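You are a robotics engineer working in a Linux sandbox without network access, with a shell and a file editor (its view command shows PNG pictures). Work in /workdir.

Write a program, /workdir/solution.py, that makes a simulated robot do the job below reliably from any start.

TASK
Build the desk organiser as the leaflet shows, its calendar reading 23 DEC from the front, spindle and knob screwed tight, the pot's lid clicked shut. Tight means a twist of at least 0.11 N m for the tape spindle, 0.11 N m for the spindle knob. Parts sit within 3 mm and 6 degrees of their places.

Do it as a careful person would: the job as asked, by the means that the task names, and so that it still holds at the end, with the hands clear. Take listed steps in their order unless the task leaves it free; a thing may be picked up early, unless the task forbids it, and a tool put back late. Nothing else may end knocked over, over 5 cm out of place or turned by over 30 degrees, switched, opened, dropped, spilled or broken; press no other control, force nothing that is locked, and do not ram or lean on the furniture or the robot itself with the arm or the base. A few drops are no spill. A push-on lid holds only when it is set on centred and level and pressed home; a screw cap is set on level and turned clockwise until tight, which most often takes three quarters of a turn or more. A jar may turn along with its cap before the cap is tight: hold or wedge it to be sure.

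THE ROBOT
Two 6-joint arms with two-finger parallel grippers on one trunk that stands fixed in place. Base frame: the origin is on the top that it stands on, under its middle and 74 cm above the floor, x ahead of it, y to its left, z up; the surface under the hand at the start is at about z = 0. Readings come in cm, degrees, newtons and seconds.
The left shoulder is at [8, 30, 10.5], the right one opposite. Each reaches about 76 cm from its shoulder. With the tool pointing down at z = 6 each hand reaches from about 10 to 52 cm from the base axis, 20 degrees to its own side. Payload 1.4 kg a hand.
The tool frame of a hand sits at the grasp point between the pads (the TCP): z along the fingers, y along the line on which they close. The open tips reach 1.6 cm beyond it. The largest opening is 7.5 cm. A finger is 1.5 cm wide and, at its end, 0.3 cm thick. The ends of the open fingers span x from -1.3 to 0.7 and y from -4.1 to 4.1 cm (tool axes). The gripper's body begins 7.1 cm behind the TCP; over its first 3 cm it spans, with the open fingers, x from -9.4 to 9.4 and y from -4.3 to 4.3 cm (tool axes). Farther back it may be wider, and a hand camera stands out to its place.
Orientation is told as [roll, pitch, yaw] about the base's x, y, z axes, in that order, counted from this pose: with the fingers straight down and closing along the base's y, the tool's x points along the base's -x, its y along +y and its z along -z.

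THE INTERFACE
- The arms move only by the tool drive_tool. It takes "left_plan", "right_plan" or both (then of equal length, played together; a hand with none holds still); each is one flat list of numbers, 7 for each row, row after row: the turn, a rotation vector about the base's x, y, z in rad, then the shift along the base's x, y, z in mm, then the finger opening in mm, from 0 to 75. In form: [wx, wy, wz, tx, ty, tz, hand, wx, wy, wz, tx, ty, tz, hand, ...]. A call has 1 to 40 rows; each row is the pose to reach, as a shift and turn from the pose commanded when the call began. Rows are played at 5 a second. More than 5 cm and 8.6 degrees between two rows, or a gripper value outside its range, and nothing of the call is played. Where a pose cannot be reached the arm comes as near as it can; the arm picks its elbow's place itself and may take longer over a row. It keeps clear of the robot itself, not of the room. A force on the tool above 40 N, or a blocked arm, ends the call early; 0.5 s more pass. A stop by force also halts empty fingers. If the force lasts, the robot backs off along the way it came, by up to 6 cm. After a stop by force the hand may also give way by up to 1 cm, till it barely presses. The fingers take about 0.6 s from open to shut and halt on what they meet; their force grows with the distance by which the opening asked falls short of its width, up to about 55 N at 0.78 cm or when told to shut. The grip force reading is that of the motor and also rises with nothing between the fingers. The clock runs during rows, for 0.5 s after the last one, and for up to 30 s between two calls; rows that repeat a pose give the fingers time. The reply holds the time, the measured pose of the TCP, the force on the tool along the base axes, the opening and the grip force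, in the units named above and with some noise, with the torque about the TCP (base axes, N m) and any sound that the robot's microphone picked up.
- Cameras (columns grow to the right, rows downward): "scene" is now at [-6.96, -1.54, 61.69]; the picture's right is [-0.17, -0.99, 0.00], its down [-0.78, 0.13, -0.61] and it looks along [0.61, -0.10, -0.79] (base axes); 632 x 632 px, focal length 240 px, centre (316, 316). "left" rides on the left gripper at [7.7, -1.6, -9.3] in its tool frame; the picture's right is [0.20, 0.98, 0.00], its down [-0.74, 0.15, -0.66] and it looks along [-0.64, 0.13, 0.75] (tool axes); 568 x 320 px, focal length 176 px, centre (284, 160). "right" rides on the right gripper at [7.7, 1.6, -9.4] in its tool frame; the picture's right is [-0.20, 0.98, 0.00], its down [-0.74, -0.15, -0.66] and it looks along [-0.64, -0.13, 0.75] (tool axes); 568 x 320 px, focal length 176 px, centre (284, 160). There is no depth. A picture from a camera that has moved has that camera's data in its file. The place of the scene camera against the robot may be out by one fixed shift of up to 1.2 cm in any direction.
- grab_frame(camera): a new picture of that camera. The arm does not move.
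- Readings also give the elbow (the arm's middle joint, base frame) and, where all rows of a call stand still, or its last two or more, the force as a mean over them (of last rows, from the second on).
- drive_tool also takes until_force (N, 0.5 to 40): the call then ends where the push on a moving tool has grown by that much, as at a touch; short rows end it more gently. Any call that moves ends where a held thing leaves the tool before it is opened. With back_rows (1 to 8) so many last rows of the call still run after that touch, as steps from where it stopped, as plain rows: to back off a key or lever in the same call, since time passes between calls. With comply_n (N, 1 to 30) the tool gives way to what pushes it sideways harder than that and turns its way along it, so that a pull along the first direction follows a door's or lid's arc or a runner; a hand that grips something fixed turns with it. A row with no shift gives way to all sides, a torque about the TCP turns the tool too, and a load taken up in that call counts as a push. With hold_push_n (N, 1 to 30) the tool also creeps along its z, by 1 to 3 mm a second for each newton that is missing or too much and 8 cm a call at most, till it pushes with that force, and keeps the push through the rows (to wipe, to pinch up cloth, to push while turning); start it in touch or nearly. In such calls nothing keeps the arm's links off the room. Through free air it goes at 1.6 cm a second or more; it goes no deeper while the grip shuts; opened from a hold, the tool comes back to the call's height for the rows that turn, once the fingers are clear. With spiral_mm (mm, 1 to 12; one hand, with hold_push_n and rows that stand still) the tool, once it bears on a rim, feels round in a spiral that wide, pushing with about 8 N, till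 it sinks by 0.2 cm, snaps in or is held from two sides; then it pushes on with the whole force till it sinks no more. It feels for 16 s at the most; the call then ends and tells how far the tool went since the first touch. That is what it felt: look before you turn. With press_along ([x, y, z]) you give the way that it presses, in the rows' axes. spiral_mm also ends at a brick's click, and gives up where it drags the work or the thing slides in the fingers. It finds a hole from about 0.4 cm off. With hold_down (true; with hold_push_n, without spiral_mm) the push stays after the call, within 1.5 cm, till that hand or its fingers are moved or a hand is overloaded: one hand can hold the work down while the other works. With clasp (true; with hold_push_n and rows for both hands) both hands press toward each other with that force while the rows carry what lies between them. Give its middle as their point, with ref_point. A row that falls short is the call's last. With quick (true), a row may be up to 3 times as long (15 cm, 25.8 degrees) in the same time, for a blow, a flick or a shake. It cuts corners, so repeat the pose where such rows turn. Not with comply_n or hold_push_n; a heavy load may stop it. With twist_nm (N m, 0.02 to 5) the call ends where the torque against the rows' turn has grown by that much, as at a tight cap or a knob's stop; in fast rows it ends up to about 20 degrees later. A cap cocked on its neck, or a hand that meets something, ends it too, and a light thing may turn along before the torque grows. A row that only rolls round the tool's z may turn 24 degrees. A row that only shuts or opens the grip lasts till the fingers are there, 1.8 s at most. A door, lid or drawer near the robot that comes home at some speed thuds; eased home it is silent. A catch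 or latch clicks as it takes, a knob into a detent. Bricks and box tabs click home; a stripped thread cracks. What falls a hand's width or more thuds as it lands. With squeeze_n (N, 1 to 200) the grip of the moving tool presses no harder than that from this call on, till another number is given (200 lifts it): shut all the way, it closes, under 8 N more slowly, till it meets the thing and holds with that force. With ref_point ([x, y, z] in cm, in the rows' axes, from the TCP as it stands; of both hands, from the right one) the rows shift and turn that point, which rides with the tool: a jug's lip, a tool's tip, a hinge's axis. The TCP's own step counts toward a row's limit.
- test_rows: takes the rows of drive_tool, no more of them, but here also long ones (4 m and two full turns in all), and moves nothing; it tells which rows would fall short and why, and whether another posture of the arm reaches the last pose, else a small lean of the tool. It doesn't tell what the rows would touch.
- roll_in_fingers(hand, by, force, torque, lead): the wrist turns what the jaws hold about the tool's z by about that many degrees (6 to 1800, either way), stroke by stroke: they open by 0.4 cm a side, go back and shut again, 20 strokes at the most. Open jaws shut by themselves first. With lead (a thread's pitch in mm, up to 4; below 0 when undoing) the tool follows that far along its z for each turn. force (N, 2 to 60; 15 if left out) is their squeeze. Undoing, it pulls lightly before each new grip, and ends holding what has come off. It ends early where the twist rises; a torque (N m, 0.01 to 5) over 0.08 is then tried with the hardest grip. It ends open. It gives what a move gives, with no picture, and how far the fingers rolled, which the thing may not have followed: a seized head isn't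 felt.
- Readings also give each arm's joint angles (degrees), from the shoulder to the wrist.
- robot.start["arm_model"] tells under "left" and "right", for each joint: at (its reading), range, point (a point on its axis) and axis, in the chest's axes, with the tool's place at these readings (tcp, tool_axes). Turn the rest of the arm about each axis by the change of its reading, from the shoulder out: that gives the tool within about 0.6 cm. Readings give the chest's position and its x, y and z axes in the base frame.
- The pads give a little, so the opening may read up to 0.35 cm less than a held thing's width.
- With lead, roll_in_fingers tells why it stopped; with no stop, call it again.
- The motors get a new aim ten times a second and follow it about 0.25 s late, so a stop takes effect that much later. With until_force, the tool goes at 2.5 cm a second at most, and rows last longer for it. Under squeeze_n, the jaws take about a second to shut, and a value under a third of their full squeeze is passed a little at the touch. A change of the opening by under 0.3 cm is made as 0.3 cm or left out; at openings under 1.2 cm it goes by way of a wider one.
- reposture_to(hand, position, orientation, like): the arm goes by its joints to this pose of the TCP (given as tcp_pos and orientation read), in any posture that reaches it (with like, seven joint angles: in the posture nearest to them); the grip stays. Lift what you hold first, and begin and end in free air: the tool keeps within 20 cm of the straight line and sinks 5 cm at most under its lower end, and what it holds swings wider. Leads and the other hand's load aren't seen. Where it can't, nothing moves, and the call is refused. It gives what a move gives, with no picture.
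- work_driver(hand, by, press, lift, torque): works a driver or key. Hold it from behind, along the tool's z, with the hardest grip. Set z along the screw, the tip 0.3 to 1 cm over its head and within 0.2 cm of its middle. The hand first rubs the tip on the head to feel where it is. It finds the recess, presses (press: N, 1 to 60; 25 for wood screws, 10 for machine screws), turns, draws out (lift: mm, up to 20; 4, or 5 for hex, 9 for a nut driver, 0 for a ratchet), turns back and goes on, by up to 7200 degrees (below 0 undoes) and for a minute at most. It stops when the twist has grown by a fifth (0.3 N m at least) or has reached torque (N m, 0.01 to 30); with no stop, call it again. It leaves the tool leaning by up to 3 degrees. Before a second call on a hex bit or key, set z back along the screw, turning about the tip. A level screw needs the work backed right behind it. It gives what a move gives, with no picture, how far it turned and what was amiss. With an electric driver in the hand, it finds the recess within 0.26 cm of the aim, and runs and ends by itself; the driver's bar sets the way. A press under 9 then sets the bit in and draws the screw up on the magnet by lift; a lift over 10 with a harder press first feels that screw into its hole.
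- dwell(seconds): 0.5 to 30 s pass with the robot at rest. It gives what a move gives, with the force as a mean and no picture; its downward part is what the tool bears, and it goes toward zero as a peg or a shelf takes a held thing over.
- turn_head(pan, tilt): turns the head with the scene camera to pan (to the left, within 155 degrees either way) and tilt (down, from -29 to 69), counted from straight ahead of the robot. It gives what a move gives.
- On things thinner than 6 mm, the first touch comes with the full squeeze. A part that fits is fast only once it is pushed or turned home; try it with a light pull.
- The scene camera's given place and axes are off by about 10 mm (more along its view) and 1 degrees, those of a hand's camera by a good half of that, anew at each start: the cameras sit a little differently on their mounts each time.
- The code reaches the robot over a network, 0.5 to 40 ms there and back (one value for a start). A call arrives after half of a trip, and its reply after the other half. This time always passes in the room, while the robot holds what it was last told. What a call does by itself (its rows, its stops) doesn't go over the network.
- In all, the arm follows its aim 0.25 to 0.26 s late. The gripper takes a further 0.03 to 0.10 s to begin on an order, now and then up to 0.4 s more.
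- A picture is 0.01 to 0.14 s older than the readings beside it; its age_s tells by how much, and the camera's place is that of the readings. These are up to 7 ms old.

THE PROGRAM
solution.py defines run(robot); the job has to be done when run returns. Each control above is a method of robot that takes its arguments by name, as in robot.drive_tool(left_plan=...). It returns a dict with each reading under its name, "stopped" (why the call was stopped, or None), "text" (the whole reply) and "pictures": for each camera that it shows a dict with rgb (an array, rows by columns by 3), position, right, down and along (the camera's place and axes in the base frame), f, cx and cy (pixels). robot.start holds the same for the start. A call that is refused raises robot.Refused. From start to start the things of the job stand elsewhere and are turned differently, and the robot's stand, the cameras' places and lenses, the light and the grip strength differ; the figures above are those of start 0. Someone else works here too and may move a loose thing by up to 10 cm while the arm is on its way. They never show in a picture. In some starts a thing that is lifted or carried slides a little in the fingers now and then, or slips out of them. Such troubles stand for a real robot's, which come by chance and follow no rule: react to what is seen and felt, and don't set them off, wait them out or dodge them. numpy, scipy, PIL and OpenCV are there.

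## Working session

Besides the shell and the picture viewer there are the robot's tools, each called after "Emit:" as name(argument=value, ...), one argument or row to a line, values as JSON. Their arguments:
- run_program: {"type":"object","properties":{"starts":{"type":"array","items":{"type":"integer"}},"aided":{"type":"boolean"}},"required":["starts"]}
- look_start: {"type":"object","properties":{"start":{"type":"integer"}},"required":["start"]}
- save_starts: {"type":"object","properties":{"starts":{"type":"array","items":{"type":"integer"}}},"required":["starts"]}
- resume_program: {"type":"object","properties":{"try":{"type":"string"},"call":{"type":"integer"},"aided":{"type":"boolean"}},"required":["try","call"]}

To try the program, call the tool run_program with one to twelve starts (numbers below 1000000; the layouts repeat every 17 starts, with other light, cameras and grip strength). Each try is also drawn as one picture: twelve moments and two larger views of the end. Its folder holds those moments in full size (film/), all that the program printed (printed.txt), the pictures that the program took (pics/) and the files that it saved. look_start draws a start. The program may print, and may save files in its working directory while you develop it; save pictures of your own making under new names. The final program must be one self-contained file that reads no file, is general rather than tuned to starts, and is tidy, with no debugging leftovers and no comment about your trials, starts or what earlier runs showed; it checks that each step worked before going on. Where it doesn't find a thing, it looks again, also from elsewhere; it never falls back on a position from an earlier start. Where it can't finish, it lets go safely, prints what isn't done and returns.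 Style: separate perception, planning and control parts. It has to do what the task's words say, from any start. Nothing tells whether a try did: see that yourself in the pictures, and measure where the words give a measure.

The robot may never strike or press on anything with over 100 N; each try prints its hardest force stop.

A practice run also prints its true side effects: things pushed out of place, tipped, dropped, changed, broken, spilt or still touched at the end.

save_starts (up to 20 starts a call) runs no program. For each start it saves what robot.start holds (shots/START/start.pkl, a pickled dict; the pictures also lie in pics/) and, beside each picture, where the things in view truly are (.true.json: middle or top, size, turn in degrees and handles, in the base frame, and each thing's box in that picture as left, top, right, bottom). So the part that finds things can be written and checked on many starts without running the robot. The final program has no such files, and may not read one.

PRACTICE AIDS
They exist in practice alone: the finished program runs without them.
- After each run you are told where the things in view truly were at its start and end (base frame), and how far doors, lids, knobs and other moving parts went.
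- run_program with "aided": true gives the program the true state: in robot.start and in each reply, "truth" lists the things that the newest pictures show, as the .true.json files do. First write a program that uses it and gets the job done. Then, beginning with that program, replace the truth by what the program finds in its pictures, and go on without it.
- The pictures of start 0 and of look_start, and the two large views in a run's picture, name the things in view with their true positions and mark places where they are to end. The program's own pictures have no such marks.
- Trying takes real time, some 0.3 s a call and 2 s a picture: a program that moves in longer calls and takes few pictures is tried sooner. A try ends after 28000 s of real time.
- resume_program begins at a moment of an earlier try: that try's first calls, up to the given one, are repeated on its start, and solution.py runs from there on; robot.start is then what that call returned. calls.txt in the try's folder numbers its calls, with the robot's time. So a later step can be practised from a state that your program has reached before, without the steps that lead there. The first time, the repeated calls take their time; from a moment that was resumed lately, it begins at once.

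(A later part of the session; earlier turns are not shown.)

```bash
cd /workdir; cat src/40_world.py
```

```text
# ---------------------------------------------------------------------------
# Perception: finding the things and keeping track of them
# ---------------------------------------------------------------------------

SIDES = ("left", "right")
WORK_AREA = ((8, 58), (-72, 46))
LINKS = [prism(circle(5.0, sides=8), -4, length + 4) for length in (10.7, 26.4, 25.2, 7.4)]
POST = prism(circle(6.5, sides=8), 0, 70)
# A part is in its seat when it is this near to it.
SEAT_PLAY = 0.25


def tool_reading(reply, side):
    turn = Rotation.from_euler("xyz", reply[f"{side}_orientation"], degrees=True).as_matrix()
    return pose(reply[f"{side}_tcp_pos"], turn @ TOOL_DOWN)


def camera_reading(picture):
    left, _, right = np.linalg.svd(np.c_[picture["right"], picture["down"], picture["along"]])
    return pose(picture["position"], left @ right)


def grid_points(xs, ys, step):
    return np.mgrid[xs[0]:xs[1]:step, ys[0]:ys[1]:step].reshape(2, -1).T


def seat_pose(world, part):
    seat, carrier = world.base.pose @ part.kind.seat, world.things[part.kind.carrier]
    if carrier is not world.base:
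        seat = shifted(seat, (carrier.pose - seat_pose(world, carrier))[:3, 3] * [1, 1, 0])
    return seat


def seat_error(world, part):
    """The shift and the angle by which a part is off its seat."""
    local = inverse(seat_pose(world, part)) @ part.pose
    turns = Rotation.from_matrix((local @ part.kind.spins)[:, :3, :3]).magnitude()
    return local[:3, 3], angle_between(local[:3, 2], Z) if part.kind.round else turns.min()


class Thing(Frame):
    """A piece of the kit in the world. It has a pose only while it is known."""

    def __init__(self, belief, kind):
        super().__init__(belief, np.eye(4), np.zeros((6, 6)))
        self.kind, self.name, self.shape = kind, kind.name, kind.shape
        self.fixture = kind.seat is None
        self.placed = self.sure = self.was_sure = self.strayed = self.seated = self.fastened = False
        self.held_width, self.origin = 0.0, None
        self.misses = 0
        self.seen = -1
        self.turn, self.votes = 0, np.zeros(len(kind.turns))

    @property
    def known(self):
        return self.placed and (not self.seated or self.parent.known)

    @property
    def holder(self):
        return self.parent if isinstance(self.parent, Hand) else None

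    @property
    def done(self):
        return self.seated and self.sure and (self.fastened or not self.kind.fastening)

    def found(self, place, covariance, parent):
        self.restart(place, covariance, parent)
        self.placed, self.sure, self.seated, self.misses = True, False, False, 0
        self.turn, self.votes = 0, -0.2 * np.array([turn[2, 2] < 0.5 for turn in self.kind.turns])

    def detach(self):
        self.attach(None)
        self.sure = self.seated = False

    def lose(self):
        self.detach()
        self.placed = False

    def unsettle(self):
        """The thing may have been disturbed."""
        self.detach()
        self.loosen(doubt(0.2, 0.2, 3, 0 if self.kind.round else 3))

    def dropped(self):
        self.lose()
        self.strayed = True

    def doubted(self):
        """Several looks have not settled the matter: any attitude may be the true one."""
        self.strayed = True
        if self.known and not self.sure:
            self.lose()

    def play(self, grasp, slide, across, cant, swing):
        """The covariance of the part between the pads, from spreads in cm and degrees."""
        slopes = adjoint(grasp) * [slide, across, slide, cant * DEG, swing * DEG, cant * DEG]
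        slopes[5] *= not self.kind.round
        return slopes @ slopes.T

    def placed_solids(self):
        place = self.pose
        return [(solid, place) for solid in self.shape.solids]

    @property
    def legible(self):
        """Whether it is settled which way round the thing lies."""
        return len(self.votes) == 1 or np.diff(np.sort(self.votes))[-1] > 0.6

    def read_prints(self, view, place, blockers):
        """Lets each face in view vote on which way round the thing lies."""
        kind, half = self.kind, self.shape.size / 2
        first = place @ pose(rotation=kind.turns[self.turn].T)
        for name, (normal, right, up) in FACES.items():
            sizes = abs(right) @ half - 0.1, abs(up) @ half - 0.1
            across, along = np.mgrid[-sizes[0]:sizes[0]:0.15, -sizes[1]:sizes[1]:0.15].reshape(2, -1, 1)
            local = normal * half + across * right + along * up
            if kind.round:
                local = local[np.hypot(local[:, 0], local[:, 1]) < half[0] - 0.05]
            points = apply(first, local)
            if not len(points) or not view.shows(points).all():
                continue
            sharpness = -unit(points.mean(0)) @ first[:3, :3] @ normal * view.focal / points[:, 2].mean()
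            clear = ~hidden(points, blockers)
            if sharpness < 2 or clear.mean() < 0.8:
                continue
            seen = view.sample(view.balanced, view.project(points[None, clear]))[0] + 0.05
            seen = seen.max(1) / seen.max(1).mean() if kind.round else seen.min(1) / seen.min(1).mean()
            self.votes += min(1, (sharpness / 4.5) ** 2) * np.array(
                [self.likeness(seen, local[clear] @ turn, normal @ turn) for turn in kind.turns])
        best = int(self.votes.argmax())
        if best != self.turn:
            change = kind.turns[self.turn].T @ kind.turns[best]
            slopes = self.belief.blank()
            slopes[:, self.at] = np.kron(np.eye(2), change.T)
            self.belief.redefine(self.at, slopes)
            self.local, self.turn = self.local @ pose(rotation=change), best

    def likeness(self, seen, local, normal):
        name, (_, right, up) = max(FACES.items(), key=lambda face: face[1][0] @ normal)
        if name not in self.kind.prints:
            return 0.8 * math.exp(-(seen.std() / 0.2) ** 2)
        at = 39.5 + np.array([-local @ up, local @ right]) / PRINT_GRAIN
        expected = ndimage.map_coordinates(self.kind.prints[name], at, order=1)
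        trend, both = np.c_[local @ up, local @ right, np.ones(len(local))], np.c_[seen, expected]
        seen, expected = (both - trend @ np.linalg.lstsq(trend, both)[0]).T
        return -math.log(1.02 - max(0.0, seen @ expected / (norm(expected) * norm(seen) + 1e-9)) ** 2)


class World:
    """What is known of the hands, the cameras and the things on the table."""

    def __init__(self, start):
        self.belief = Belief()
        self.hands, self.mounts, self.cameras, self.whites = {}, {}, {}, {}
        for side in SIDES:
            reading = tool_reading(start, side)
            self.hands[side] = Hand(self.belief, Chain(start["arm_model"][side]["point"][0]), reading)
            self.mounts[side] = inverse(reading) @ camera_reading(start["pictures"][side])
            self.cameras[side] = Frame(self.belief, self.mounts[side], doubt(0.6, 0.6, 0.5, 0.5), self.hands[side])
        self.cameras["scene"] = Frame(self.belief, camera_reading(start["pictures"]["scene"]), doubt(0.8, 1.3, 1, 1))
        self.things = {kind.name: Thing(self.belief, kind) for kind in FIXTURES + PARTS}
        self.base = self.things["base"]
        self.ground = np.insert(grid_points(*WORK_AREA, 3.0), 2, 2.5, axis=1)
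        self.searched = np.zeros(len(self.ground))
        self.looks = 0

    def read(self, reply, moved, commands):
        for side, hand in self.hands.items():
            hand.follow(tool_reading(reply, side), commands if side == moved else ())
            hand.opening = reply[f"{side}_opening"]

    def grasped(self, part, hand, grasp):
        """The pads have centred the part between them, and it now moves with the hand."""
        part.origin = part.pose
        grasp = nudged(grasp, difference(part.pose @ grasp, hand.pose) * [1, 0, 1, 0, 1, 0])
        part.restart(inverse(grasp), part.play(grasp, 0.08, 0.03, 0.7, 1.5), hand)
        part.seated, part.fastened, part.held_width = False, False, hand.opening

    def load_of(self, hand):
        return next((thing for thing in self.things.values() if thing.parent is hand), None)

    def lodge(self, part):
        """The part is in its seat, which holds it in place; a screw can be anywhere along its thread."""
        kind, seat = part.kind, seat_pose(self, part)
        local = inverse(seat) @ part.pose
        yaw = yaw_of(local) - (0 if kind.round else wrap(yaw_of(local), 2 * math.pi / len(kind.spins)))
        place = seat @ pose(local[2, 3] * (kind.proud > 0) * Z, rot_z(yaw))
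        covariance = doubt(0.1 if kind.threaded else 0.04, 0.06, 0.5, 0 if kind.round else 0.7)
        part.restart(inverse(self.base.pose) @ place, covariance, self.base)
        part.seated = True

    def review(self, part):
        """Notes whether the part sits in its seat."""
        if not part.holder:
            shift, angle = seat_error(self, part)
            part.fastened &= shift[2] < SEAT_PLAY
            if max(norm(shift[:2]), shift[2] - part.kind.proud) > SEAT_PLAY or angle > 5 * DEG:
                part.attach(None)
                part.seated = False
            elif not part.seated:
                self.lodge(part)

    def known(self):
        return [thing for thing in self.things.values() if thing.known]

    def missing(self):
        return [thing for thing in self.things.values() if not thing.placed]

    def arm_solids(self, side):
        hand = self.hands[side]
        links = [(link, pose(start, rot_between(Z, end - start)))
                 for link, start, end in zip(LINKS, hand.points, hand.points[1:])]
        return links + [(solid, hand.pose @ place) for solid, place in gripper_solids(hand.opening)]

    def floor(self, points):
        """The height of the table or board under each of some points."""
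        heights = np.zeros(len(points))
        for thing in self.known():
            if thing.fixture and thing.name != "leaflet":
                local = apply(inverse(thing.pose), np.c_[points[:, :2], heights * 0])
                for solid in thing.shape.solids:
                    inside = (abs(local - solid.centre) < np.ptp(solid.corners, axis=0) / 2)[:, :2].all(1)
                    heights[inside] = np.maximum(heights[inside], solid.corners[:, 2].max())
        return heights

    def at_rest(self, thing, place):
        """The pose, covariance and parent to begin with for a thing that may be at a place.
        A slot of the rack holds it closely; across a board's edge it may lean."""
        if thing.fixture:
            return place, doubt(1.2, 0.01, 0.5 if thing.name == "leaflet" else 0.02, 4, place), None
        for slot in thing.kind.slots:
            if norm(difference(self.things["rack"].pose @ slot, place)) < 0.3:
                return slot, doubt(0.04, 0.02, 0.3, 0.4), self.things["rack"]
        corners = apply(place, thing.shape.corners)
        around = corners + 0.8 * unit((corners - place[:3, 3]) * [1, 1, 0])
        floors = self.floor(np.vstack([around, place[:3, 3]]))
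        flat = abs(floors - corners[:, 2].min()).max() < 0.15
        covariance = doubt(0.6, 0.06 if flat else 0.4, 1.0 if flat else 9.0, 9, place)
        if thing.kind.round:
            covariance[5], covariance[:, 5] = 0, 0
        return place, covariance, None

    def hidden_share(self, side, tool, target, opening, without=None):
        """How much of the place round a point the hand's camera would not see from a tool pose."""
        back = inverse(tool @ self.cameras[side].local)
        solids = [(solid, tool @ place) for solid, place in gripper_solids(opening)]
        for thing in self.known():
            if thing is not without and not thing.fixture and norm((thing.pose[:3, 3] - target)[:2]) > 2:
                solids += thing.placed_solids()
        points = apply(back, target + np.c_[circle(1.8, sides=8), np.zeros(8)])
        return hidden(points, [(solid, back @ place, 0.0) for solid, place in solids]).mean()

    # Tracking

    def see(self, camera, picture, things=None):
        """Takes in what one picture shows of some things, or of all."""
        view = View(camera, picture, self.whites.get(camera))
        self.whites[camera] = view.white
        self.looks += 1
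        if camera in SIDES:
            hand = self.hands[camera]
            hand.follow(camera_reading(picture) @ inverse(self.mounts[camera]))
            if hand.opening > 3.5 and hand.finger_fits < 8 and not self.load_of(hand):
                fit = self.fit(view, hand, finger_shape(hand.opening), [])
                if fit.quality > 0.8:
                    self.accept(view, hand, fit, 0.04, 0.1)
                    hand.finger_fits += 1
        for thing in sorted(things or self.known(), key=lambda t: (t is not self.base, not t.fixture, -t.seen)):
            if thing.known:
                self.track(view, thing)
        return view

    def blockers(self, view, thing):
        back = inverse(self.cameras[view.camera].pose)
        rows = [(solid, back @ place, 0.15) for side in SIDES for solid, place in self.arm_solids(side)]
        for other in self.known():
            if other is not thing:
                margin = -0.1 if other.fixture or other.seated else 0.05
                rows += [(solid, back @ place, margin) for solid, place in other.placed_solids()]
        return rows

    def fit(self, view, frame, shape, blockers, extra=0.0):
        camera = self.cameras[view.camera]
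        expected, slopes = relation(camera, frame)
        covariance = self.belief.spread(slopes) + extra + doubt(0.02, 0.02, 0.05, 0.05)
        return Fit(view, shape, expected, covariance, camera.pose[2, :3], blockers)

    def accept(self, view, frame, fit, shift_error, turn_error):
        """Takes in a fit, allowing for errors that its edges share."""
        _, slopes = relation(self.cameras[view.camera], frame)
        trust = np.linalg.inv(np.eye(6) + fit.information @ doubt(shift_error, shift_error, turn_error, turn_error))
        self.belief.absorb(slopes, trust @ fit.information, trust @ fit.wish)

    def confirm(self, view, thing, fit, blockers):
        error = norm(fit.place[:3, 3]) * (0.0006 if thing is self.base else 0.0012)
        error *= 4 if thing.name == "leaflet" else 1
        self.accept(view, thing, fit, error, error / thing.shape.radius / DEG * 1.5)
        thing.seen, thing.misses = self.looks, 0
        thing.sure |= view.camera in SIDES and fit.quality > 0.8 and fit.share > 0.45 and fit.length > 70
        thing.was_sure |= thing.sure
        if thing.kind.prints and not thing.seated:
            thing.read_prints(view, fit.place, blockers)

    def track(self, view, thing):
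        """Follows a thing that should be in view; one that is plainly not there is lost."""
        place = inverse(self.cameras[view.camera].pose) @ thing.pose
        if not view.shows(apply(place, thing.shape.edges[::8, :3])).any():
            return
        blockers = self.blockers(view, thing)
        fit = self.fit(view, thing, thing.shape, blockers)
        if fit.length < 40:
            return
        if thing.holder and fit.quality < 0.85 and self.notice_slide(view, thing, fit, blockers):
            return
        if fit.quality > 0.72:
            self.confirm(view, thing, fit, blockers)
        elif fit.share > 0.3 and (not thing.seated or self.base.seen == self.looks):
            self.retrieve(view, thing, fit, blockers)

    def notice_slide(self, view, part, plain, blockers):
        """Tries whether a held part has slid down between the pads."""
        slide = doubt(0.15, 0.7, 0, 0, part.pose) + part.play(inverse(part.local), 0, 0, 0.5, 4)
        fit = self.fit(view, part, part.shape, blockers, slide)
        slid = fit.quality > max(0.72, plain.quality + 0.15) and norm(fit.step[:3] - plain.step[:3]) > 0.35
        if slid:
            part.loosen(slide)
            self.confirm(view, part, fit, blockers)
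        return slid

    def retrieve(self, view, thing, failed, blockers):
        """Tries whether a thing has only shifted a little. A part that is done is not readily doubted."""
        if thing.done and (thing.kind.threaded or failed.quality > 0.6):
            return
        if thing.fixture:
            shift = doubt(0.6, 0.05, 0.1, 2, thing.pose)
        else:
            shift = doubt(0.5, 0.4, 7, 0 if thing.kind.round else 8)
        fit = self.fit(view, thing, thing.shape, blockers, shift)
        sunk = thing.seated and not thing.kind.proud and seat_error(self, thing)[0][2] + fit.step[2] < -0.12
        if fit.quality > max(0.8, failed.quality + 0.15) and fit.share > 0.3 and not sunk:
            thing.loosen(shift)
            self.confirm(view, thing, fit, blockers)
        elif max(fit.quality, failed.quality) < 0.55 and failed.share > 0.5 and not (thing.holder or thing.fastened):
            thing.misses += 2 if failed.length > 120 else 1
            if thing.misses >= (4 if thing.fixture or thing.seated else 2):
                thing.lose()
                self.searched *= 0

    # Searching

    def search(self, view):
        """Looks in one picture for the things that are missing, the large ones first."""
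        for thing in sorted(self.missing(), key=lambda t: (not t.fixture, t.name == "leaflet", -t.shape.radius)):
            if thing.fixture or all(other.known for other in self.things.values() if other.fixture):
                self.find(view, thing)
        points = apply(inverse(self.cameras[view.camera].pose), self.ground)
        clear = view.shows(points, 12)
        clear[clear] = ~hidden(points[clear], self.blockers(view, None))
        self.searched += clear * (view.focal / np.linalg.norm(points, axis=1) / 5) ** 2

    def likely_place(self, thing):
        """Where a missing thing was last seen, else the board on which it comes."""
        board = self.things[thing.kind.board]
        return thing.pose[:3, 3] if thing.was_sure else board.pose[:3, 3] if board.known else self.ground.mean(0)

    def cover(self, view, thing):
        """The pixels that something known already explains."""
        back = inverse(self.cameras[view.camera].pose)
        solids = self.arm_solids("left") + self.arm_solids("right")
        for other in self.known():
            if thing.fixture or not other.fixture or other.name == "leaflet":
                solids += other.placed_solids()
        mask = np.zeros(view.rgb.shape[:2], np.uint8)
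        for solid, place in solids:
            corners = apply(back @ place, solid.corners)
            if (corners[:, 2] > 1).mean() > 0.6:
                cv2.fillConvexPoly(mask, view.hull(corners), 1, shift=4)
        return mask > 0

    def attitudes(self, thing):
        """The places to try for a thing: rotations, each with its positions."""
        kind = thing.kind
        if thing.fixture:
            half = {"tray": (-72, -10), "rack": (5, 46)}.get(thing.name, (-35, 20))
            spots = grid_points((38, 62) if thing.name == "leaflet" else (15, 48), half, 1.5)
            yaws = np.arange(-174, 181, 6) if thing is self.base else np.arange(-30, 31, 6)
            return [(rot_z(yaw * DEG), np.c_[spots, np.zeros(len(spots))]) for yaw in yaws]
        spots = grid_points(*WORK_AREA, 0.4 if kind.key_colour == "metal" else 0.8)
        floors, rows = self.floor(spots), []
        for rest in kind.rests + kind.falls * thing.strayed:
            places = np.c_[spots, floors - (thing.shape.corners @ rest[2]).min()]
            yaws = [0] if kind.round and rest is UPRIGHT else np.arange(0, kind.period, 15)
            rows += [(rot_z(yaw * DEG) @ rest, places) for yaw in yaws]
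        homes = [self.things["rack"].pose @ slot for slot in kind.slots]
        if thing.was_sure:
            homes.append(seat_pose(self, thing))
        return rows + [(home[:3, :3], home[None, :3, 3]) for home in homes]

    def candidates(self, view, thing):
        """The few poses at which the thing's colour best fills its outline."""
        kind, back = thing.kind, inverse(self.cameras[view.camera].pose)
        covered = self.cover(view, thing)
        signs = (view.match(kind.key_colour) * ~covered).astype(np.float32)
        middle = kind.key_corners.mean(0)
        inner = middle + (kind.key_corners[np.linspace(0, len(kind.key_corners) - 1, 8).astype(int)] - middle) * 0.7
        outer = middle + (inner - middle) * 2.2
        rough = []
        for rotation, places in self.attitudes(thing):
            places = places[view.shows(apply(back, places + rotation @ middle))]
            for chunk in np.array_split(places, len(places) // 30000 + 1) if len(places) else ():
                inside, outside = (view.sample(signs, view.project(apply(back, chunk[:, None] + points @ rotation.T)))
                                   for points in (inner, outer))
                scores = inside.mean(1) - 0.7 * outside.mean(1)
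                rough += [(scores[i], pose(chunk[i], rotation)) for i in np.argsort(-scores)[:60] if scores[i] > 0.15]
        rough = [place for _, place in sorted(rough, key=lambda row: -row[0])[:400]]
        fills = [view.fill(kind.key_colour, apply(back @ place, kind.key_corners), covered) for place in rough]
        chosen = []
        for index in np.argsort(fills)[::-1]:
            if fills[index] < 0.25 or len(chosen) == 6:
                break
            gaps = [difference(rough[index], other) for other in chosen]
            near = [gap for gap in gaps if norm(gap[:3]) < 5]
            if len(near) < 3 and all(norm(gap[:3]) > 2 or norm(gap[3:]) > 0.5 for gap in near):
                chosen.append(rough[index])
        return chosen, covered

    def find(self, view, thing):
        places, covered = self.candidates(view, thing)
        blockers, best = self.blockers(view, thing), None
        for place in places:
            estimate = self.at_rest(thing, place)
            thing.restart(*estimate)
            fit = self.fit(view, thing, thing.shape, blockers)
            fill = view.fill(thing.kind.key_colour, apply(fit.place, thing.kind.key_corners), covered)
            merit = fit.quality + 0.5 * fill
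            if fit.quality > 0.7 and fit.share > 0.4 and fill > 0.3 and (best is None or merit > best[0]):
                best = merit, estimate, fit
        if best:
            thing.found(*best[1])
            self.confirm(view, thing, best[2], blockers)
```

```bash
cd /workdir; cat src/50_routes.py src/55_moves.py
```

```text
# ---------------------------------------------------------------------------
# Planning: free space, routes and viewpoints
# ---------------------------------------------------------------------------

ROOM = 1.6
TALLEST_PART = 10.5
# How far the gripper goes for a radian of each joint.
LEVERS = np.array([40, 35, 30, 24, 18, 12])
PARKED = {"left": hand_pose((26, 44, 17), 35 * DEG, 8 * DEG), "right": hand_pose((6, -56, 17), -90 * DEG, 8 * DEG)}


def padded(points, pad):
    return np.c_[points, np.full(len(points), pad)]


@functools.cache
def surface_of(solid, step):
    return solid.surface(step)


def gripper_body(opening):
    """Points on the gripper, each with the padding that it needs."""
    fingers = [padded(surface_of(solid, 0.7 if solid.centre[2] > -2 else 1.3) + side * opening / 2 * Y, 0.0)
               for side, solid in FINGER_SOLIDS]
    return np.vstack(fingers + [padded(surface_of(solid, 2.4), 0.4) for solid in (RAIL, MOTOR, CAMERA_ARM)])


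def loaded_body(opening, part, in_hand):
    load = [padded(apply(in_hand, surface_of(solid, 1.2)), 0.0) for solid in part.shape.solids]
    return np.vstack([gripper_body(opening)] + load)


class Space:
    """What one arm can run into; alone takes it that the other arm has made way.
    Each obstacle has the clearance that a grasp should keep from it."""

    def __init__(self, world, side, without=None, alone=False):
        self.hand = world.hands[side]
        other_arm = [] if alone else world.arm_solids(SIDES[1 - SIDES.index(side)])
        rows = [(solid, place, 1.0, ROOM) for solid, place in other_arm + [(POST, pose())]]
        for thing in world.known():
            if thing is not without and thing.parent is not self.hand:
                pad = 0.7 if thing.name == "leaflet" or not (thing.sure or thing.fixture) else 0.0
                wish = 0.3 if thing.fixture and not pad else 0.8 if thing.seated else ROOM
                rows += [(solid, place, pad, wish) for solid, place in thing.placed_solids()]
        self.obstacles = [row[:3] for row in rows]
        self.wishes = np.array([0.3] + [row[3] for row in rows])
        self.blind = bool(world.missing())

    def gaps(self, joints, body):
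        """For each posture, its height over the table and its distance from each obstacle."""
        points, tools = self.hand.frames_at(joints)
        shares = np.linspace(0.2, 1, 5)[:, None]
        links = [points[:, [i]] + shares * (points[:, [i + 1]] - points[:, [i]]) for i in (2, 3)]
        cloud = np.concatenate([apply_each(tools, body[:, :3])] + links, 1)
        pads = np.r_[body[:, 3], np.full(10, 4.5)]
        lowest = cloud[..., 2] - pads
        gaps = np.full((len(joints), len(self.obstacles) + 1), 2 * ROOM)
        gaps[:, 0] = lowest.min(1)
        low, high = (cloud - pads[:, None]).min(1), (cloud + pads[:, None]).max(1)
        for column, (solid, place, pad) in enumerate(self.obstacles, 1):
            corners = apply(place, solid.corners)
            least, most = corners.min(0) - 2 * ROOM - pad, corners.max(0) + 2 * ROOM + pad
            near = ((high > least) & (low < most)).all(1)
            rows, columns = np.nonzero(near[:, None] & (lowest < most[2]))
            if len(rows):
                distances = solid.distance(apply(inverse(place), cloud[rows, columns])) - pads[columns] - pad
                np.minimum.at(gaps[:, column], rows, distances)
        return gaps

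    def clearance(self, joints, body):
        """For each posture, its clearance and how little a route should like it."""
        gaps = self.gaps(joints, body)
        clearance = np.minimum(gaps.min(1), gaps[:, 0] - TALLEST_PART * self.blind)
        return clearance, 0.5 * np.maximum(2 * ROOM - clearance, 0) ** 2 + 0.3 * np.maximum(TALLEST_PART + ROOM - gaps[:, 0], 0)

    def room_to_open(self, opening):
        """The nearest posture in which the fingers can safely take another opening."""
        here, change = self.hand.joints, abs(opening - self.hand.opening)
        body = np.vstack([gripper_body(width) for width in np.linspace(self.hand.opening, opening, 2 + int(change))])
        postures = np.vstack([here, self.waypoints(here, here, 12, np.random.default_rng(0))])
        lack = np.maximum(0.8 - self.gaps(postures, body).min(1), 0)
        return postures[(np.linalg.norm((postures - here) * LEVERS, axis=1) + 100 * lack).argmin()]

    def waypoints(self, start, end, count, random):
        """Postures above and between two others; where the wrist can bend no farther, the tool leans outward."""
        chain = self.hand.chain
        shifts = random.normal(0, 0.4, (count, 3))
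        shifts[:6], shifts[:, 2] = 0, 1
        shifts *= np.r_[1.5, 3, 5, 7, 10, 13, random.uniform(2, 16, count - 6)][:, None]
        a, b = (chain.solve(shifted(chain.forward(joints), shifts)) for joints in (start, end))
        middles = a + random.uniform(0, 1, (count, 6)) * (b - a)
        middles += random.normal((0, -8, 4, 0, 0, 0), (5, 12, 12, 8, 8, 15), (count, 6)) * DEG
        return np.clip(np.vstack([a, b, middles]), chain.LOW + DEG, chain.HIGH - DEG)

    def route(self, start, end, body, count=24):
        """The postures and clearances along a safe way, or None. Legs are checked once they look best."""
        if self.gaps(end[None], body).min() < -0.2:
            return None
        nodes = np.vstack([start, end, self.waypoints(start, end, count, np.random.default_rng(count))])
        clearance, dislike = self.clearance(nodes, body)

        def needed(joints):
            away = np.linalg.norm((joints[:, None] - nodes[:2]) * LEVERS, axis=2)
            return np.minimum((clearance[:2] - 0.15 + 0.1 * np.maximum(away - 8, 0)).min(1), ROOM)

        lengths = np.linalg.norm((nodes[:, None] - nodes) * LEVERS, axis=2)
        weights = np.where(clearance >= needed(nodes), 1 + dislike, math.inf)
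        costs, legs = (lengths + 1e-6) * (weights[:, None] + weights) / 2 + 1, {}
        while len(legs) < 25 * count:
            _, before = dijkstra(costs, indices=0, return_predecessors=True)
            if before[1] < 0:
                break
            way = [(before[1], 1)]
            while way[0][0]:
                way.insert(0, (before[way[0][0]], way[0][0]))
            if all(leg in legs for leg in way):
                return [np.concatenate(column) for column in zip(*(legs[leg] for leg in way))]
            for a, b in set(way) - set(legs):
                joints = np.linspace(nodes[a], nodes[b], 2 + int(lengths[a, b] / 1.5))
                gaps, dislikes = self.clearance(joints, body)
                legs[a, b] = joints, gaps
                costs[a, b] = lengths[a, b] * (1 + dislikes.mean()) + 1 if (gaps >= needed(joints)).all() else math.inf
        return self.route(start, end, body, 3 * count) if count < 70 else None


def reach_cost(hand, joints):
    margin = hand.chain.margin(joints)
    return np.where(margin > DEG, 3 * DEG / np.maximum(margin, DEG), math.inf)


def next_sight(world, part, busy):
    """A thing that is still in doubt and the point to look at for it, or None twice."""
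    here = world.hands[busy or "right"].pose[:3, 3]
    sights = [(thing, thing.pose[:3, 3]) for thing in world.known()
              if not (thing.fixture or thing.holder or thing.sure and (thing.legible or thing is not part))]
    for thing in world.missing():
        near = np.exp(-0.5 * (np.linalg.norm(world.ground - world.likely_place(thing), axis=1) / 13) ** 2)
        chance = (near + 0.01) * np.exp(-world.searched) ** 0.7
        spread = np.exp(-(np.linalg.norm(world.ground[:, None] - world.ground, axis=2) / 8) ** 2)
        sights.append((thing, world.ground[(spread @ chance).argmax()]))
    return min(sights, key=lambda sight: norm(sight[1] - here), default=(None, None))


def plan_view(world, thing, target, earlier, busy):
    """An arm and its posture for a close look at a point, unlike the earlier camera places."""
    shapes = np.array(list(itertools.product(np.arange(-180, 180, 15) * DEG, (0, 5, 11), (4 * DEG, 14 * DEG, 28 * DEG))))
    yaws, backs, leans = shapes.T
    spots = target * [1, 1, 0] - backs[:, None] * (rot_z(yaws) @ X) + 15.5 * Z
    tools, options = hand_pose(spots, yaws, leans), []
    for side, hand in world.hands.items():
        if world.load_of(hand):
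            continue
        joints = hand.joints_for(tools)
        cameras = tools @ world.cameras[side].local
        sight = target - cameras[:, :3, 3]
        costs = reach_cost(hand, joints) + np.linalg.norm(sight, axis=1) / 4 + 1.5 * (side != busy)
        costs += np.linalg.norm((joints - hand.joints) * LEVERS, axis=1) / 40
        costs += 8 * np.maximum(0.85 - (unit(sight) * cameras[:, :3, 2]).sum(1), 0)
        if thing.known and thing.kind.round and not thing.legible:
            costs -= 15 * abs(unit(sight) @ thing.pose[:3, 2])
        if thing.known and thing.kind.slots and thing.was_sure:
            costs -= 8 * abs(unit(sight) @ thing.pose[:3, 1])
        for place in earlier:
            costs += 6 * np.exp(-(np.linalg.norm(cameras[:, :3, 3] - place, axis=1) / 8) ** 2)
        options += [(costs[i], side, joints[i], tools[i]) for i in np.argsort(costs)[:40] if costs[i] < math.inf]
    spaces, best = {side: Space(world, side, alone=True) for side in SIDES}, (math.inf, None, None)
    for cost, side, joints, tool in sorted(options, key=lambda row: row[0]):
        if cost < best[0] and spaces[side].gaps(joints[None], gripper_body(WIDEST)).min() > ROOM:
            cost += 8 * world.hidden_share(side, tool, target, WIDEST)
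            best = min(best, (cost, side, joints), key=lambda row: row[0])
    return best[1:]
# ---------------------------------------------------------------------------
# Planning: grasps, and the moves that bring a part to its seat
# ---------------------------------------------------------------------------

PICK_GAP, TIGHT_GAP, RELEASE_GAP = 0.7, 0.35, 0.2
REGRASP_COST = 6.0
# grasp is the tool's pose in the part's axes, and opening that of the fingers round the part's width.
# spot is the part's pose on the table, or None for its seat, where it is to be turned by spin.
Move = collections.namedtuple("Move", "side grasp width opening spin spot")


@functools.cache
def grasps_of(kind):
    """Tool poses in a part's axes, the width between the pads in each, and its cost."""
    rows = []
    for grip in kind.grips:
        first = X if grip.closing @ Z else -Z
        for angle in np.arange(-180, 180, 7.5):
            along = rot(grip.closing * angle * DEG) @ first
            rotation = np.c_[np.cross(grip.closing, along), grip.closing, along]
            rows += [(pose(point - depth * along, rotation), grip.width, 0.4 * i + 0.8 * k)
                     for i, point in enumerate(grip.points) for k, depth in enumerate(grip.depths)
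                     if abs(angle) <= grip.lean]
    return [np.array(column) for column in zip(*rows)]


def way_out(tool):
    """The most upward direction in which open fingers can leave what is between them."""
    return unit(Z - tool[:3, 1] * tool[2, 1])


def way_out_length(part, place, tool):
    """How far the open fingers have to go to be clear of the part."""
    top = apply(place, part.shape.corners)[:, 2].max()
    return max(top + 1.0 - apply(tool, 1.6 * Z)[2], 2.0)


def screw_stroke(world, side, part, grasp, sense):
    """The postures along the longest stroke that an arm can make round a part on its stud."""
    hand, seat = world.hands[side], seat_pose(world, part)
    angles = sense * np.arange(48) * 5 * DEG
    heights = seat_error(world, part)[0][2] + PITCH * np.minimum(angles, 0) / (2 * math.pi)
    spins = rot_z(yaw_of(inverse(seat) @ hand.pose @ inverse(grasp)) + angles)
    joints = hand.joints_for(seat @ pose(heights[:, None] * Z, spins) @ grasp)
    margins = hand.chain.margin(joints)
    gaps = Space(world, side, part).gaps(joints, gripper_body(part.shape.size[0] + 2 * PICK_GAP)).min(1)
    free = (margins >= min(4 * DEG, margins[0])) & (gaps >= min(0.3, gaps[0] - 0.2))
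    return np.vstack([hand.joints, joints[1:max(2, np.r_[free, False].argmin())]])


def free_spots(world, part):
    """Poses in which the part could be put down on flat, open ground."""
    points = grid_points((13, 46), (-62, 24), 3.0)
    radius = part.shape.radius
    around = world.floor((points[:, None] + circle(radius + 1, sides=12)).reshape(-1, 2)).reshape(len(points), -1)
    floors = world.floor(points)
    room = np.linalg.norm(points[:, None] - [hand.chain.foot[:2] for hand in world.hands.values()], axis=2).min(1) - 12
    for thing in world.known():
        if thing is not part and thing.name not in ("tray", "rack"):
            level = apply(inverse(thing.pose), np.c_[points, floors + 1])
            room = np.minimum(room, thing.shape.distance(level) - radius)
    merit = np.where((np.ptp(np.c_[around, floors], axis=1) < 0.1) & (room > 1.5), np.minimum(room, 7), -math.inf)
    merit -= 0.06 * sum(np.linalg.norm(points - place[:2, 3], axis=1) for place in (part.pose, seat_pose(world, part)))
    attitudes = []
    for rest, turn in itertools.product(part.kind.rests, [UPRIGHT] if part.kind.round else part.kind.turns):
        if abs(rest @ turn @ part.shape.size)[2] < 5 or part.kind.round:
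            attitudes += [rot_z(yaw * DEG) @ rest @ turn for yaw in range(0, 360 if part.kind.round else part.kind.period, 15)]
    attitudes = np.reshape(attitudes, (-1, 3, 3))
    heights = -(attitudes[:, 2] @ part.shape.corners.T).min(1)
    spots = []
    while len(spots) < 12 and merit.max() > -math.inf:
        best = merit.argmax()
        spots.append(pose(np.r_[points[best], floors[best]] + heights[:, None] * Z, attitudes))
        merit[np.linalg.norm(points - points[best], axis=1) < 7] = -math.inf
    return np.reshape(spots, (-1, 4, 4))


class MovePlanner:
    """Searches for the cheapest chain of picks and placings, with either arm, from where a part
    lies to its seat. Costs are rough at first, and are made exact only along the best chain."""

    def __init__(self, world, part, gap):
        self.world, self.part, self.kind, self.gap = world, part, part.kind, gap
        self.grasps, self.widths, self.preferences = grasps_of(part.kind)
        if part.holder:
            self.grasps = np.concatenate([inverse(part.local)[None], self.grasps])
            self.widths, self.preferences = np.r_[part.held_width + 0.1, self.widths], np.r_[0, self.preferences]
        self.spaces = {side: Space(world, side, part, alone=True) for side in SIDES}
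        self.places, self.roles = np.zeros((0, 4, 4)), np.zeros(0, str)
        self.costs, self.exact = np.zeros((0, 2 * len(self.grasps))), set()
        self.add(part.pose @ self.kind.spins, "source")
        if part.holder:
            held = (0, len(self.grasps) * (part.holder is world.hands[SIDES[1]]))
            self.costs[:] = math.inf
            self.costs[held], self.exact = 0.0, {held}
        self.add(seat_pose(world, part) @ self.kind.spins, "seat")

    def add(self, places, role):
        upward = np.einsum("pi,gij->pgj", places[:, 2], self.grasps)
        down, cant = -upward[..., 2], abs(upward[..., 1])
        bottoms = (places[:, 2, :3] @ self.part.shape.corners.T).min(1) + places[:, 2, 3]
        lowest = (upward[..., :3] @ GRIPPER_PROFILE.T).min(-1) + upward[..., 3]
        fit = (down > 0.3) & (cant < 0.4) & (lowest > bottoms[:, None] + 0.15)
        if role == "seat" and self.kind.fastening:
            fit &= self.grasps[:, 2, 2] < -0.993
        rows, columns = np.nonzero(fit)
        tools = places[rows] @ self.grasps[columns]
        costs = np.full((len(places), 2, len(self.grasps)), math.inf)
        for index, side in enumerate(SIDES):
            hand = self.world.hands[side]
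            joints = hand.joints_for(tools)
            reach = reach_cost(hand, joints) + 5 * (role == "seat" and self.kind.fastening == "screw") * (joints[:, 5] > 0)
            costs[:, index][fit] = reach + (np.arccos(down[fit].clip(-1, 1)) / (25 * DEG)) ** 2 + 4 * cant[fit]
        costs += self.preferences / 2
        self.places, self.roles = np.concatenate([self.places, places]), np.r_[self.roles, [role] * len(places)]
        self.costs = np.vstack([self.costs, costs.reshape(-1, self.costs.shape[1])])

    def column(self, column):
        index, grasp = divmod(column, len(self.grasps))
        return SIDES[index], self.grasps[grasp], self.widths[grasp]

    def crowding(self, row, column):
        """The cost of what stands near the gripper on its way in and out."""
        side, grasp, width = self.column(column)
        space, place, seat = self.spaces[side], self.places[row], self.roles[row] == "seat"
        tool = place @ grasp
        length = max(way_out_length(self.part, place, tool), seat * (self.kind.entry + 2.0))
        joints = space.hand.joints_for(shifted(tool, np.linspace(0, length, 6)[:, None] * way_out(tool)))
        opening = min(width + 2 * (RELEASE_GAP if seat else self.gap), WIDEST)
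        body = gripper_body(opening)
        gaps = space.gaps(joints, body).min(0)
        own = (self.part.shape.distance(apply(grasp, body[:, :3])) - body[:, 3]).min()
        if min(gaps.min(), own) < (0.0 if seat else 0.1) or space.hand.chain.margin(joints).min() < DEG / 2:
            return math.inf
        hidden_share = self.world.hidden_share(side, shifted(tool, length * Z), place[:3, 3], opening, self.part)
        return 0.6 * np.maximum(1 / (gaps + 0.05) - 1 / space.wishes, 0).sum() + 3 * hidden_share

    def cheapest(self):
        """The cost of the best chain by the present costs, and its links: from, column, to."""
        ahead, stages = np.where(self.roles == "seat", 0.0, math.inf), []
        for _ in range(3 if "spot" in self.roles else 1):
            landing = self.costs + np.where(self.roles == "source", math.inf, ahead)[:, None]
            total = self.costs + landing.min(0) + REGRASP_COST
            stages.append((total.argmin(1), landing.argmin(0)))
            ahead = np.where(self.roles == "seat", 0.0, total.min(1))
        row = np.where(self.roles == "source", ahead, math.inf).argmin()
        cost, chain = ahead[row], []
        for columns, rows in reversed(stages):
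            if cost < math.inf and self.roles[row] != "seat":
                chain.append((row, columns[row], rows[columns[row]]))
                row = chain[-1][2]
        return cost, chain

    def search(self, rounds):
        for _ in range(rounds):
            cost, chain = self.cheapest()
            rough = {(row, column) for start, column, end in chain for row in (start, end)} - self.exact
            if not rough:
                return cost, chain
            for entry in rough:
                self.costs[entry] += self.crowding(*entry)
            self.exact |= rough
        unchecked = np.ones(self.costs.shape, bool)
        unchecked[tuple(zip(*self.exact))] = False
        kept, self.costs = self.costs, np.where(unchecked, math.inf, self.costs)
        best, self.costs = self.cheapest(), kept
        return best

    def first_move(self):
        """The move to make now, or None."""
        cost, chain = self.search(400)
        if cost > 2 * REGRASP_COST + 6 and not self.part.seated:
            self.add(free_spots(self.world, self.part), "spot")
            cost, chain = self.search(300)
        if cost == math.inf:
            return None
        start, column, end = chain[0]
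        side, grasp, width = self.column(column)
        spin, opening = self.kind.spins[start], min(width + 2 * self.gap, WIDEST)
        if self.roles[end] == "spot":
            return Move(side, spin @ grasp, width, opening, None, self.places[end] @ inverse(spin))
        return Move(side, spin @ grasp, width, opening, self.kind.spins[end - len(self.kind.spins)] @ inverse(spin), None)


def plan_move(world, part):
    """The next move for a part, or None; where there is little room the fingers open less widely."""
    return MovePlanner(world, part, PICK_GAP).first_move() or MovePlanner(world, part, TIGHT_GAP).first_move()
```

```bash
cd /workdir; cat src/60_arm.py src/35_belief.py
```

```text
# ---------------------------------------------------------------------------
# Control: moving one arm
# ---------------------------------------------------------------------------


class Setback(Exception):
    """A step did not go as planned."""


class Arm:
    """Brings a hand's true pose where it is wanted. Each command leads by as much as its joint trails."""

    TRAIL = Hand.FRICTION + Hand.BACKLASH

    def __init__(self, robot, world, side):
        self.robot, self.world, self.side = robot, world, side
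        self.hand = world.hands[side]
        self.chain = self.hand.chain
        self.command, self.opening = self.hand.joints, self.hand.opening
        self.snapped = False

    def drive(self, rows, **options):
        """Plays rows of joint commands in one call. Tells whether nothing stopped the arm."""
        origin, tools = self.chain.forward(self.command), self.chain.forward(np.array(rows))
        turns = Rotation.from_matrix(tools[:, :3, :3] @ origin[:3, :3].T).as_rotvec()
        plan = np.c_[turns, 10 * (tools[:, :3, 3] - origin[:3, 3]), np.full(len(tools), 10 * min(self.opening, WIDEST))]
        reply = self.robot.drive_tool(**{f"{self.side}_plan": plan.ravel().tolist()}, **options)
        self.world.read(reply, self.side, rows)
        self.command = self.hand.reading if reply["stopped"] else rows[-1]
        self.snapped |= any(sound in str(reply.get("heard")) for sound in ("snap", "click"))
        part = self.world.load_of(self.hand)
        if part and self.opening == 0 and self.hand.opening < part.held_width - 0.35:
            part.dropped()
            raise Setback(f"the {part.name} slipped out")
        return not reply["stopped"]

    def play(self, path, speeds, pace=7 * DEG, pause=False, **options):
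        """Follows some postures, at speeds in cm a row and turning by pace a row at most;
        with pause the fingers move first."""
        tools = self.chain.forward(path)
        steps = np.diff(path, axis=0)
        lengths = np.maximum(np.linalg.norm(np.diff(tools[:, :3, 3], axis=0), axis=1),
                             0.6 * np.linalg.norm(steps * LEVERS, axis=1))
        turns = Rotation.from_matrix(tools[1:, :3, :3] @ tools[:-1, :3, :3].swapaxes(1, 2)).magnitude()
        gone = lengths.cumsum() - lengths / 2
        speeds = np.minimum(speeds, 0.3 + 0.6 * np.minimum(gone, lengths.sum() - gone))
        times = np.r_[0, (np.maximum(lengths / speeds, turns / pace) + 1e-6).cumsum()]
        ticks = np.linspace(0, times[-1], math.ceil(times[-1]) + 1)
        postures = np.transpose([np.interp(ticks, times, column) for column in path.T])
        rows, lead, last = [self.command] * int(pause), self.lead(), self.hand.joints
        for joints in postures[1:]:
            moving = abs(joints - last) > 0.04 * DEG
            lead, last = np.where(moving, self.TRAIL * np.sign(joints - last), lead), np.where(moving, joints, last)
            rows.append(joints + lead)
        rows.append(rows[-1])
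        return all(self.drive(chunk, **options) for chunk in np.array_split(rows, math.ceil(len(rows) / 40)))

    def lead(self):
        """The share of the command's lead over the readings that friction accounts for."""
        return np.clip(self.command - self.hand.joints, -1.2 * self.TRAIL, 1.2 * self.TRAIL)

    def relax(self):
        """In free air the command cannot be far from the readings."""
        self.command = self.hand.joints + self.lead()

    def ease(self):
        """Takes a hard push off whatever the tool bears on."""
        for _ in range(2):
            lag = difference(self.chain.forward(self.hand.joints), self.chain.forward(self.command))
            if norm(lag[:3]) > 0.45 or norm(lag[3:]) > 2.5 * DEG:
                self.drive(np.linspace(self.command, self.hand.joints, 4)[1:])

    def glide(self, goal, speed=1.5, leeway=0.5 * DEG, **options):
        """Moves the tool along a straight line, as far as the joints' ranges let it."""
        step = difference(self.hand.pose, goal)
        shares = np.linspace(0, 1, 3 + int(2 * norm(step[:3]) + 20 * norm(step[3:])))
        path = self.hand.joints_for(np.array([nudged(self.hand.pose, share * step) for share in shares]))
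        if self.chain.margin(path[1:]).min() < -leeway:
            raise Setback("a place is out of reach")
        path = np.clip(path, self.chain.LOW, self.chain.HIGH)
        path[0] = self.hand.joints
        return self.play(path, speed, **options)

    def move(self, goal, speed=1.5):
        """A straight move through free air."""
        if not self.glide(goal, speed):
            raise Setback("the arm was stopped")
        self.relax()

    def settle(self, goal, tolerance, point=(0, 0, 0), height_weight=1.0):
        """Corrects the tool's pose until a point in its axes is in place."""
        for _ in range(3):
            miss = apply(goal, point) - apply(self.hand.pose, point)
            trace("settle", miss, difference(self.hand.pose, goal)[3:] / DEG)
            if norm(miss * [1, 1, height_weight]) < tolerance and norm(difference(self.hand.pose, goal)[3:]) < tolerance / 7:
                break
            self.move(goal)

    def travel(self, joints, opening=None):
        """Goes to a posture, round everything that is known; empty fingers first take a new opening."""
        space, load = Space(self.world, self.side), self.world.load_of(self.hand)
        change = opening is not None and abs(opening - self.hand.opening) > 0.3
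        if change:
            roomy = space.room_to_open(opening)
            if norm(roomy - self.hand.joints) > DEG:
                self.travel(roomy)
            self.opening = opening
        body = loaded_body(self.hand.opening, load, load.local) if load else gripper_body(self.opening)
        route = space.route(self.hand.joints, joints, body)
        if route is None:
            raise Setback("there is no free way")
        if not self.play(route[0], np.clip(route[1][1:], 0.8, 3.0 if load else 3.5), pause=change):
            raise Setback("the arm was stopped")
        self.relax()

    def park(self):
        self.travel(self.hand.joints_for(PARKED[self.side]), None if self.world.load_of(self.hand) else WIDEST)

    def withdraw(self, part, opening):
        """Opens the fingers and takes them up and away from a part."""
        tool, self.opening = self.hand.pose, min(opening, WIDEST)
        goal = shifted(tool, way_out_length(part, part.pose, tool) * way_out(tool))
        if not any(self.glide(goal, 1.0, math.pi, pause=True) for _ in range(2)):
            raise Setback("the arm was stopped")
        self.relax()

    def grip(self, squeeze):
        self.opening = 0
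        self.drive([self.command], squeeze_n=squeeze)

    def rub(self, goal, sweep, drift):
        """Swings the tool to and fro about a pose, while it drifts to one side and the other."""
        swings = np.sin(np.arange(41) * math.pi / 4)
        drifts = np.interp(np.arange(41), (0, 6, 14, 36, 40), (0, 0, 1, -1, 0))
        self.play(self.hand.joints_for(shifted(goal, swings[:, None] * sweep + drifts[:, None] * drift)), 0.25)

    def press(self, goal, depth, newtons):
        """Aims below a pose, which makes the soft arm bear down, up to a force."""
        self.drive(self.hand.joints_for(shifted(goal, -np.linspace(0.3, depth, 14)[:, None] * Z)), until_force=newtons)
        self.ease()
# ---------------------------------------------------------------------------
# Perception: one Kalman filter over the arms' errors, the cameras and the things
# ---------------------------------------------------------------------------


def doubt(level, height, tilt, spin, place=None):
    """A pose covariance from spreads in cm and degrees; with a place, in that pose's own axes."""
    covariance = np.diag([level, level, height, tilt * DEG, tilt * DEG, spin * DEG]) ** 2
    if place is None:
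        return covariance
    turn = np.kron(np.eye(2), place[:3, :3])
    return turn.T @ covariance @ turn


class Belief:
    """The joint covariance of all estimates."""

    def __init__(self):
        self.covariance = np.zeros((0, 0))
        self.members = []

    def enrol(self, member, covariance):
        size = len(self.covariance)
        at = slice(size, size + len(covariance))
        self.covariance = np.pad(self.covariance, (0, len(covariance)))
        self.covariance[at, at] = covariance
        self.members.append(member)
        return at

    def blank(self):
        return np.zeros((6, len(self.covariance)))

    def spread(self, slopes):
        return slopes @ self.covariance @ slopes.T

    def fade(self, at, keep, covariance):
        """Keeps a share of what is known about one estimate, and adds new doubt."""
        self.covariance[at] *= np.reshape(keep, (-1, 1))
        self.covariance[:, at] *= keep
        self.covariance[at, at] += covariance

    def redefine(self, at, slopes):
        rows = slopes @ self.covariance
        self.covariance[at], self.covariance[:, at] = rows, rows.T
        self.covariance[at, at] = rows @ slopes.T

    def absorb(self, slopes, information, wish):
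        """Takes in a measurement of a pose, given in information form."""
        cross = self.covariance @ slopes.T
        gain = cross @ np.linalg.inv(np.eye(6) + information @ slopes @ cross)
        self.covariance -= gain @ information @ cross.T
        self.covariance = (self.covariance + self.covariance.T) / 2
        step = gain @ wish
        for member in self.members:
            member.correct(step[member.at])


class Frame:
    """An estimated pose, given in the axes of a parent frame or of the table."""

    def __init__(self, belief, local, covariance, parent=None):
        self.belief, self.local, self.parent = belief, local, parent
        self.at = belief.enrol(self, covariance)

    @property
    def pose(self):
        return self.local if self.parent is None else self.parent.pose @ self.local

    def correct(self, step):
        self.local = nudged(self.local, step)

    def slopes(self):
        slopes = self.belief.blank() if self.parent is None else adjoint(inverse(self.local)) @ self.parent.slopes()
        slopes[:, self.at] += np.eye(6)
        return slopes

    def attach(self, parent):
        """From now on the frame moves with another parent."""
        local, slopes = (self.pose, self.slopes()) if parent is None else relation(parent, self)
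        self.belief.redefine(self.at, slopes)
        self.local, self.parent = local, parent

    def loosen(self, covariance):
        self.belief.fade(self.at, 1.0, covariance)

    def restart(self, local, covariance, parent=None):
        self.local, self.parent = local, parent
        self.belief.fade(self.at, 0.0, covariance)


def relation(observer, frame):
    """The pose of a frame in an observer's axes, and its slopes."""
    local = inverse(observer.pose) @ frame.pose
    return local, frame.slopes() - adjoint(inverse(local)) @ observer.slopes()


def trailing(start, aims, play):
    """The course of something that follows some aims with play to either side."""
    return np.array(list(itertools.accumulate(aims, lambda at, aim: min(max(at, aim - play), aim + play), initial=start)))


class Hand:
    """Where the fingers truly are: the motors' readings, plus the joints' offsets, their sag
    under gravity and their slack, on a foot that may stand a little askew. Each motor trails its
    command by friction, and the turret, which no weight preloads, trails its motor by backlash."""

    FRICTION = np.array([0.15, 0.24, 0.2, 0.16, 0.22, 0.22]) * DEG
    BACKLASH = np.array([0.1, 0.0, 0.0, 0.0, 0.0, 0.0]) * DEG
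    OFFSET = np.array([1.0, 1.0, 1.0, 2.5, 2.5, 2.5]) * DEG
    SAG = np.array([0.0, 0.05, 0.03, 0.7, 1.0, 0.2]) * DEG
    SAG_DOUBT = np.array([0.03, 0.05, 0.05, 0.5, 0.6, 0.4]) * DEG
    SLACK = np.array([0.1, 0.05, 0.06, 0.1, 0.1, 0.1]) * DEG
    FOOT = np.array([0.7, 0.7, 0.4, 0.7 * DEG, 0.7 * DEG, 0.3 * DEG])
    MASSES = np.array([1.5, 1.0, 0.4, 0.4, 0.7])

    def __init__(self, belief, chain, reading):
        self.belief, self.chain = belief, chain
        self.errors = np.r_[np.zeros(6), self.SAG, np.zeros(12)]
        self.at = belief.enrol(self, np.diag(np.r_[self.OFFSET, self.SAG_DOUBT, self.SLACK, self.FOOT]) ** 2)
        self.slack = slice(self.at.start + 12, self.at.start + 18)
        self.opening, self.finger_fits = WIDEST, 0
        self.joints = self.reading = chain.solve(reading)
        self.follow(reading)

    def load(self, joints):
        """The torque of the arm's weight on each joint, in N m."""
        points, axes, tool = self.chain.frames(joints)
        ends = np.stack([points[..., 4, :], tool[..., :3, :] @ (-3.5, 0, -8, 1)], -2)
        centres = np.concatenate([(points[..., 1:4, :] + points[..., 2:5, :]) / 2, ends], -2)
        carried = np.triu(np.ones((6, 5)), -1) * self.MASSES
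        levers = carried @ centres - carried.sum(1, keepdims=True) * points
        return (np.cross(levers, -0.098 * Z) * axes).sum(-1)

    def bend(self, load):
        return self.errors[:6] + self.errors[6:12] * load + self.errors[12:18]

    def follow(self, tool, commands=()):
        """Takes in a reading of the tool's pose; the farther a joint went, the less is known of its slack."""
        reading = self.chain.solve(tool)
        motor = trailing(self.reading[0], [joints[0] for joints in commands], self.FRICTION[0])
        motor += np.linspace(0, reading[0] - motor[-1], len(motor))
        joints = np.r_[trailing(self.joints[0], np.r_[motor, reading[0]], self.BACKLASH[0])[-1], reading[1:]]
        keep = np.exp(-0.03 - (abs(joints - self.joints) + 0.1 * abs(joints - self.joints).max()) / DEG)
        self.errors[12:18] *= keep
        self.belief.fade(self.slack, keep, np.diag(self.SLACK ** 2 * (1 - keep ** 2)))
        self.reading, self.joints = reading, joints
        self.torques = self.load(joints) + (joints - reading) / self.BACKLASH[0]
        self.correct(0.0)

    def strain(self):
        """A push on the tool bends the arm by an amount that is not known."""
        self.belief.fade(self.slack, 1.0, np.diag((self.SLACK + np.array([0.1, 0.1, 0.1, 0.3, 0.3, 0.2]) * DEG) ** 2))

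    def correct(self, step):
        self.errors = self.errors + step
        foot = pose(self.chain.foot)
        self.stand = nudged(foot, self.errors[18:]) @ inverse(foot)
        points, axes, tool = self.chain.frames(self.joints + self.bend(self.torques))
        self.points, self.axes = apply(self.stand, points), axes @ self.stand[:3, :3].T
        self.pose = self.stand @ tool

    def slopes(self):
        turn = self.pose[:3, :3]
        joints = np.c_[np.cross(self.axes, self.pose[:3, 3] - self.points) @ turn, self.axes @ turn].T
        foot = adjoint(inverse(self.pose) @ self.stand @ pose(self.chain.foot))
        slopes = self.belief.blank()
        slopes[:, self.at] = np.c_[joints, joints * self.torques, joints, foot]
        return slopes

    def joints_for(self, tool):
        """The readings at which the fingers truly have this pose."""
        joints = self.chain.solve(inverse(self.stand) @ tool)
        return joints - self.bend(self.load(joints - self.errors[:6]))

    def frames_at(self, joints):
        """Where the joints and the fingers truly are at these readings."""
        points, _, tool = self.chain.frames(joints + self.bend(self.load(joints)))
        return apply(self.stand, points), self.stand @ tool
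```

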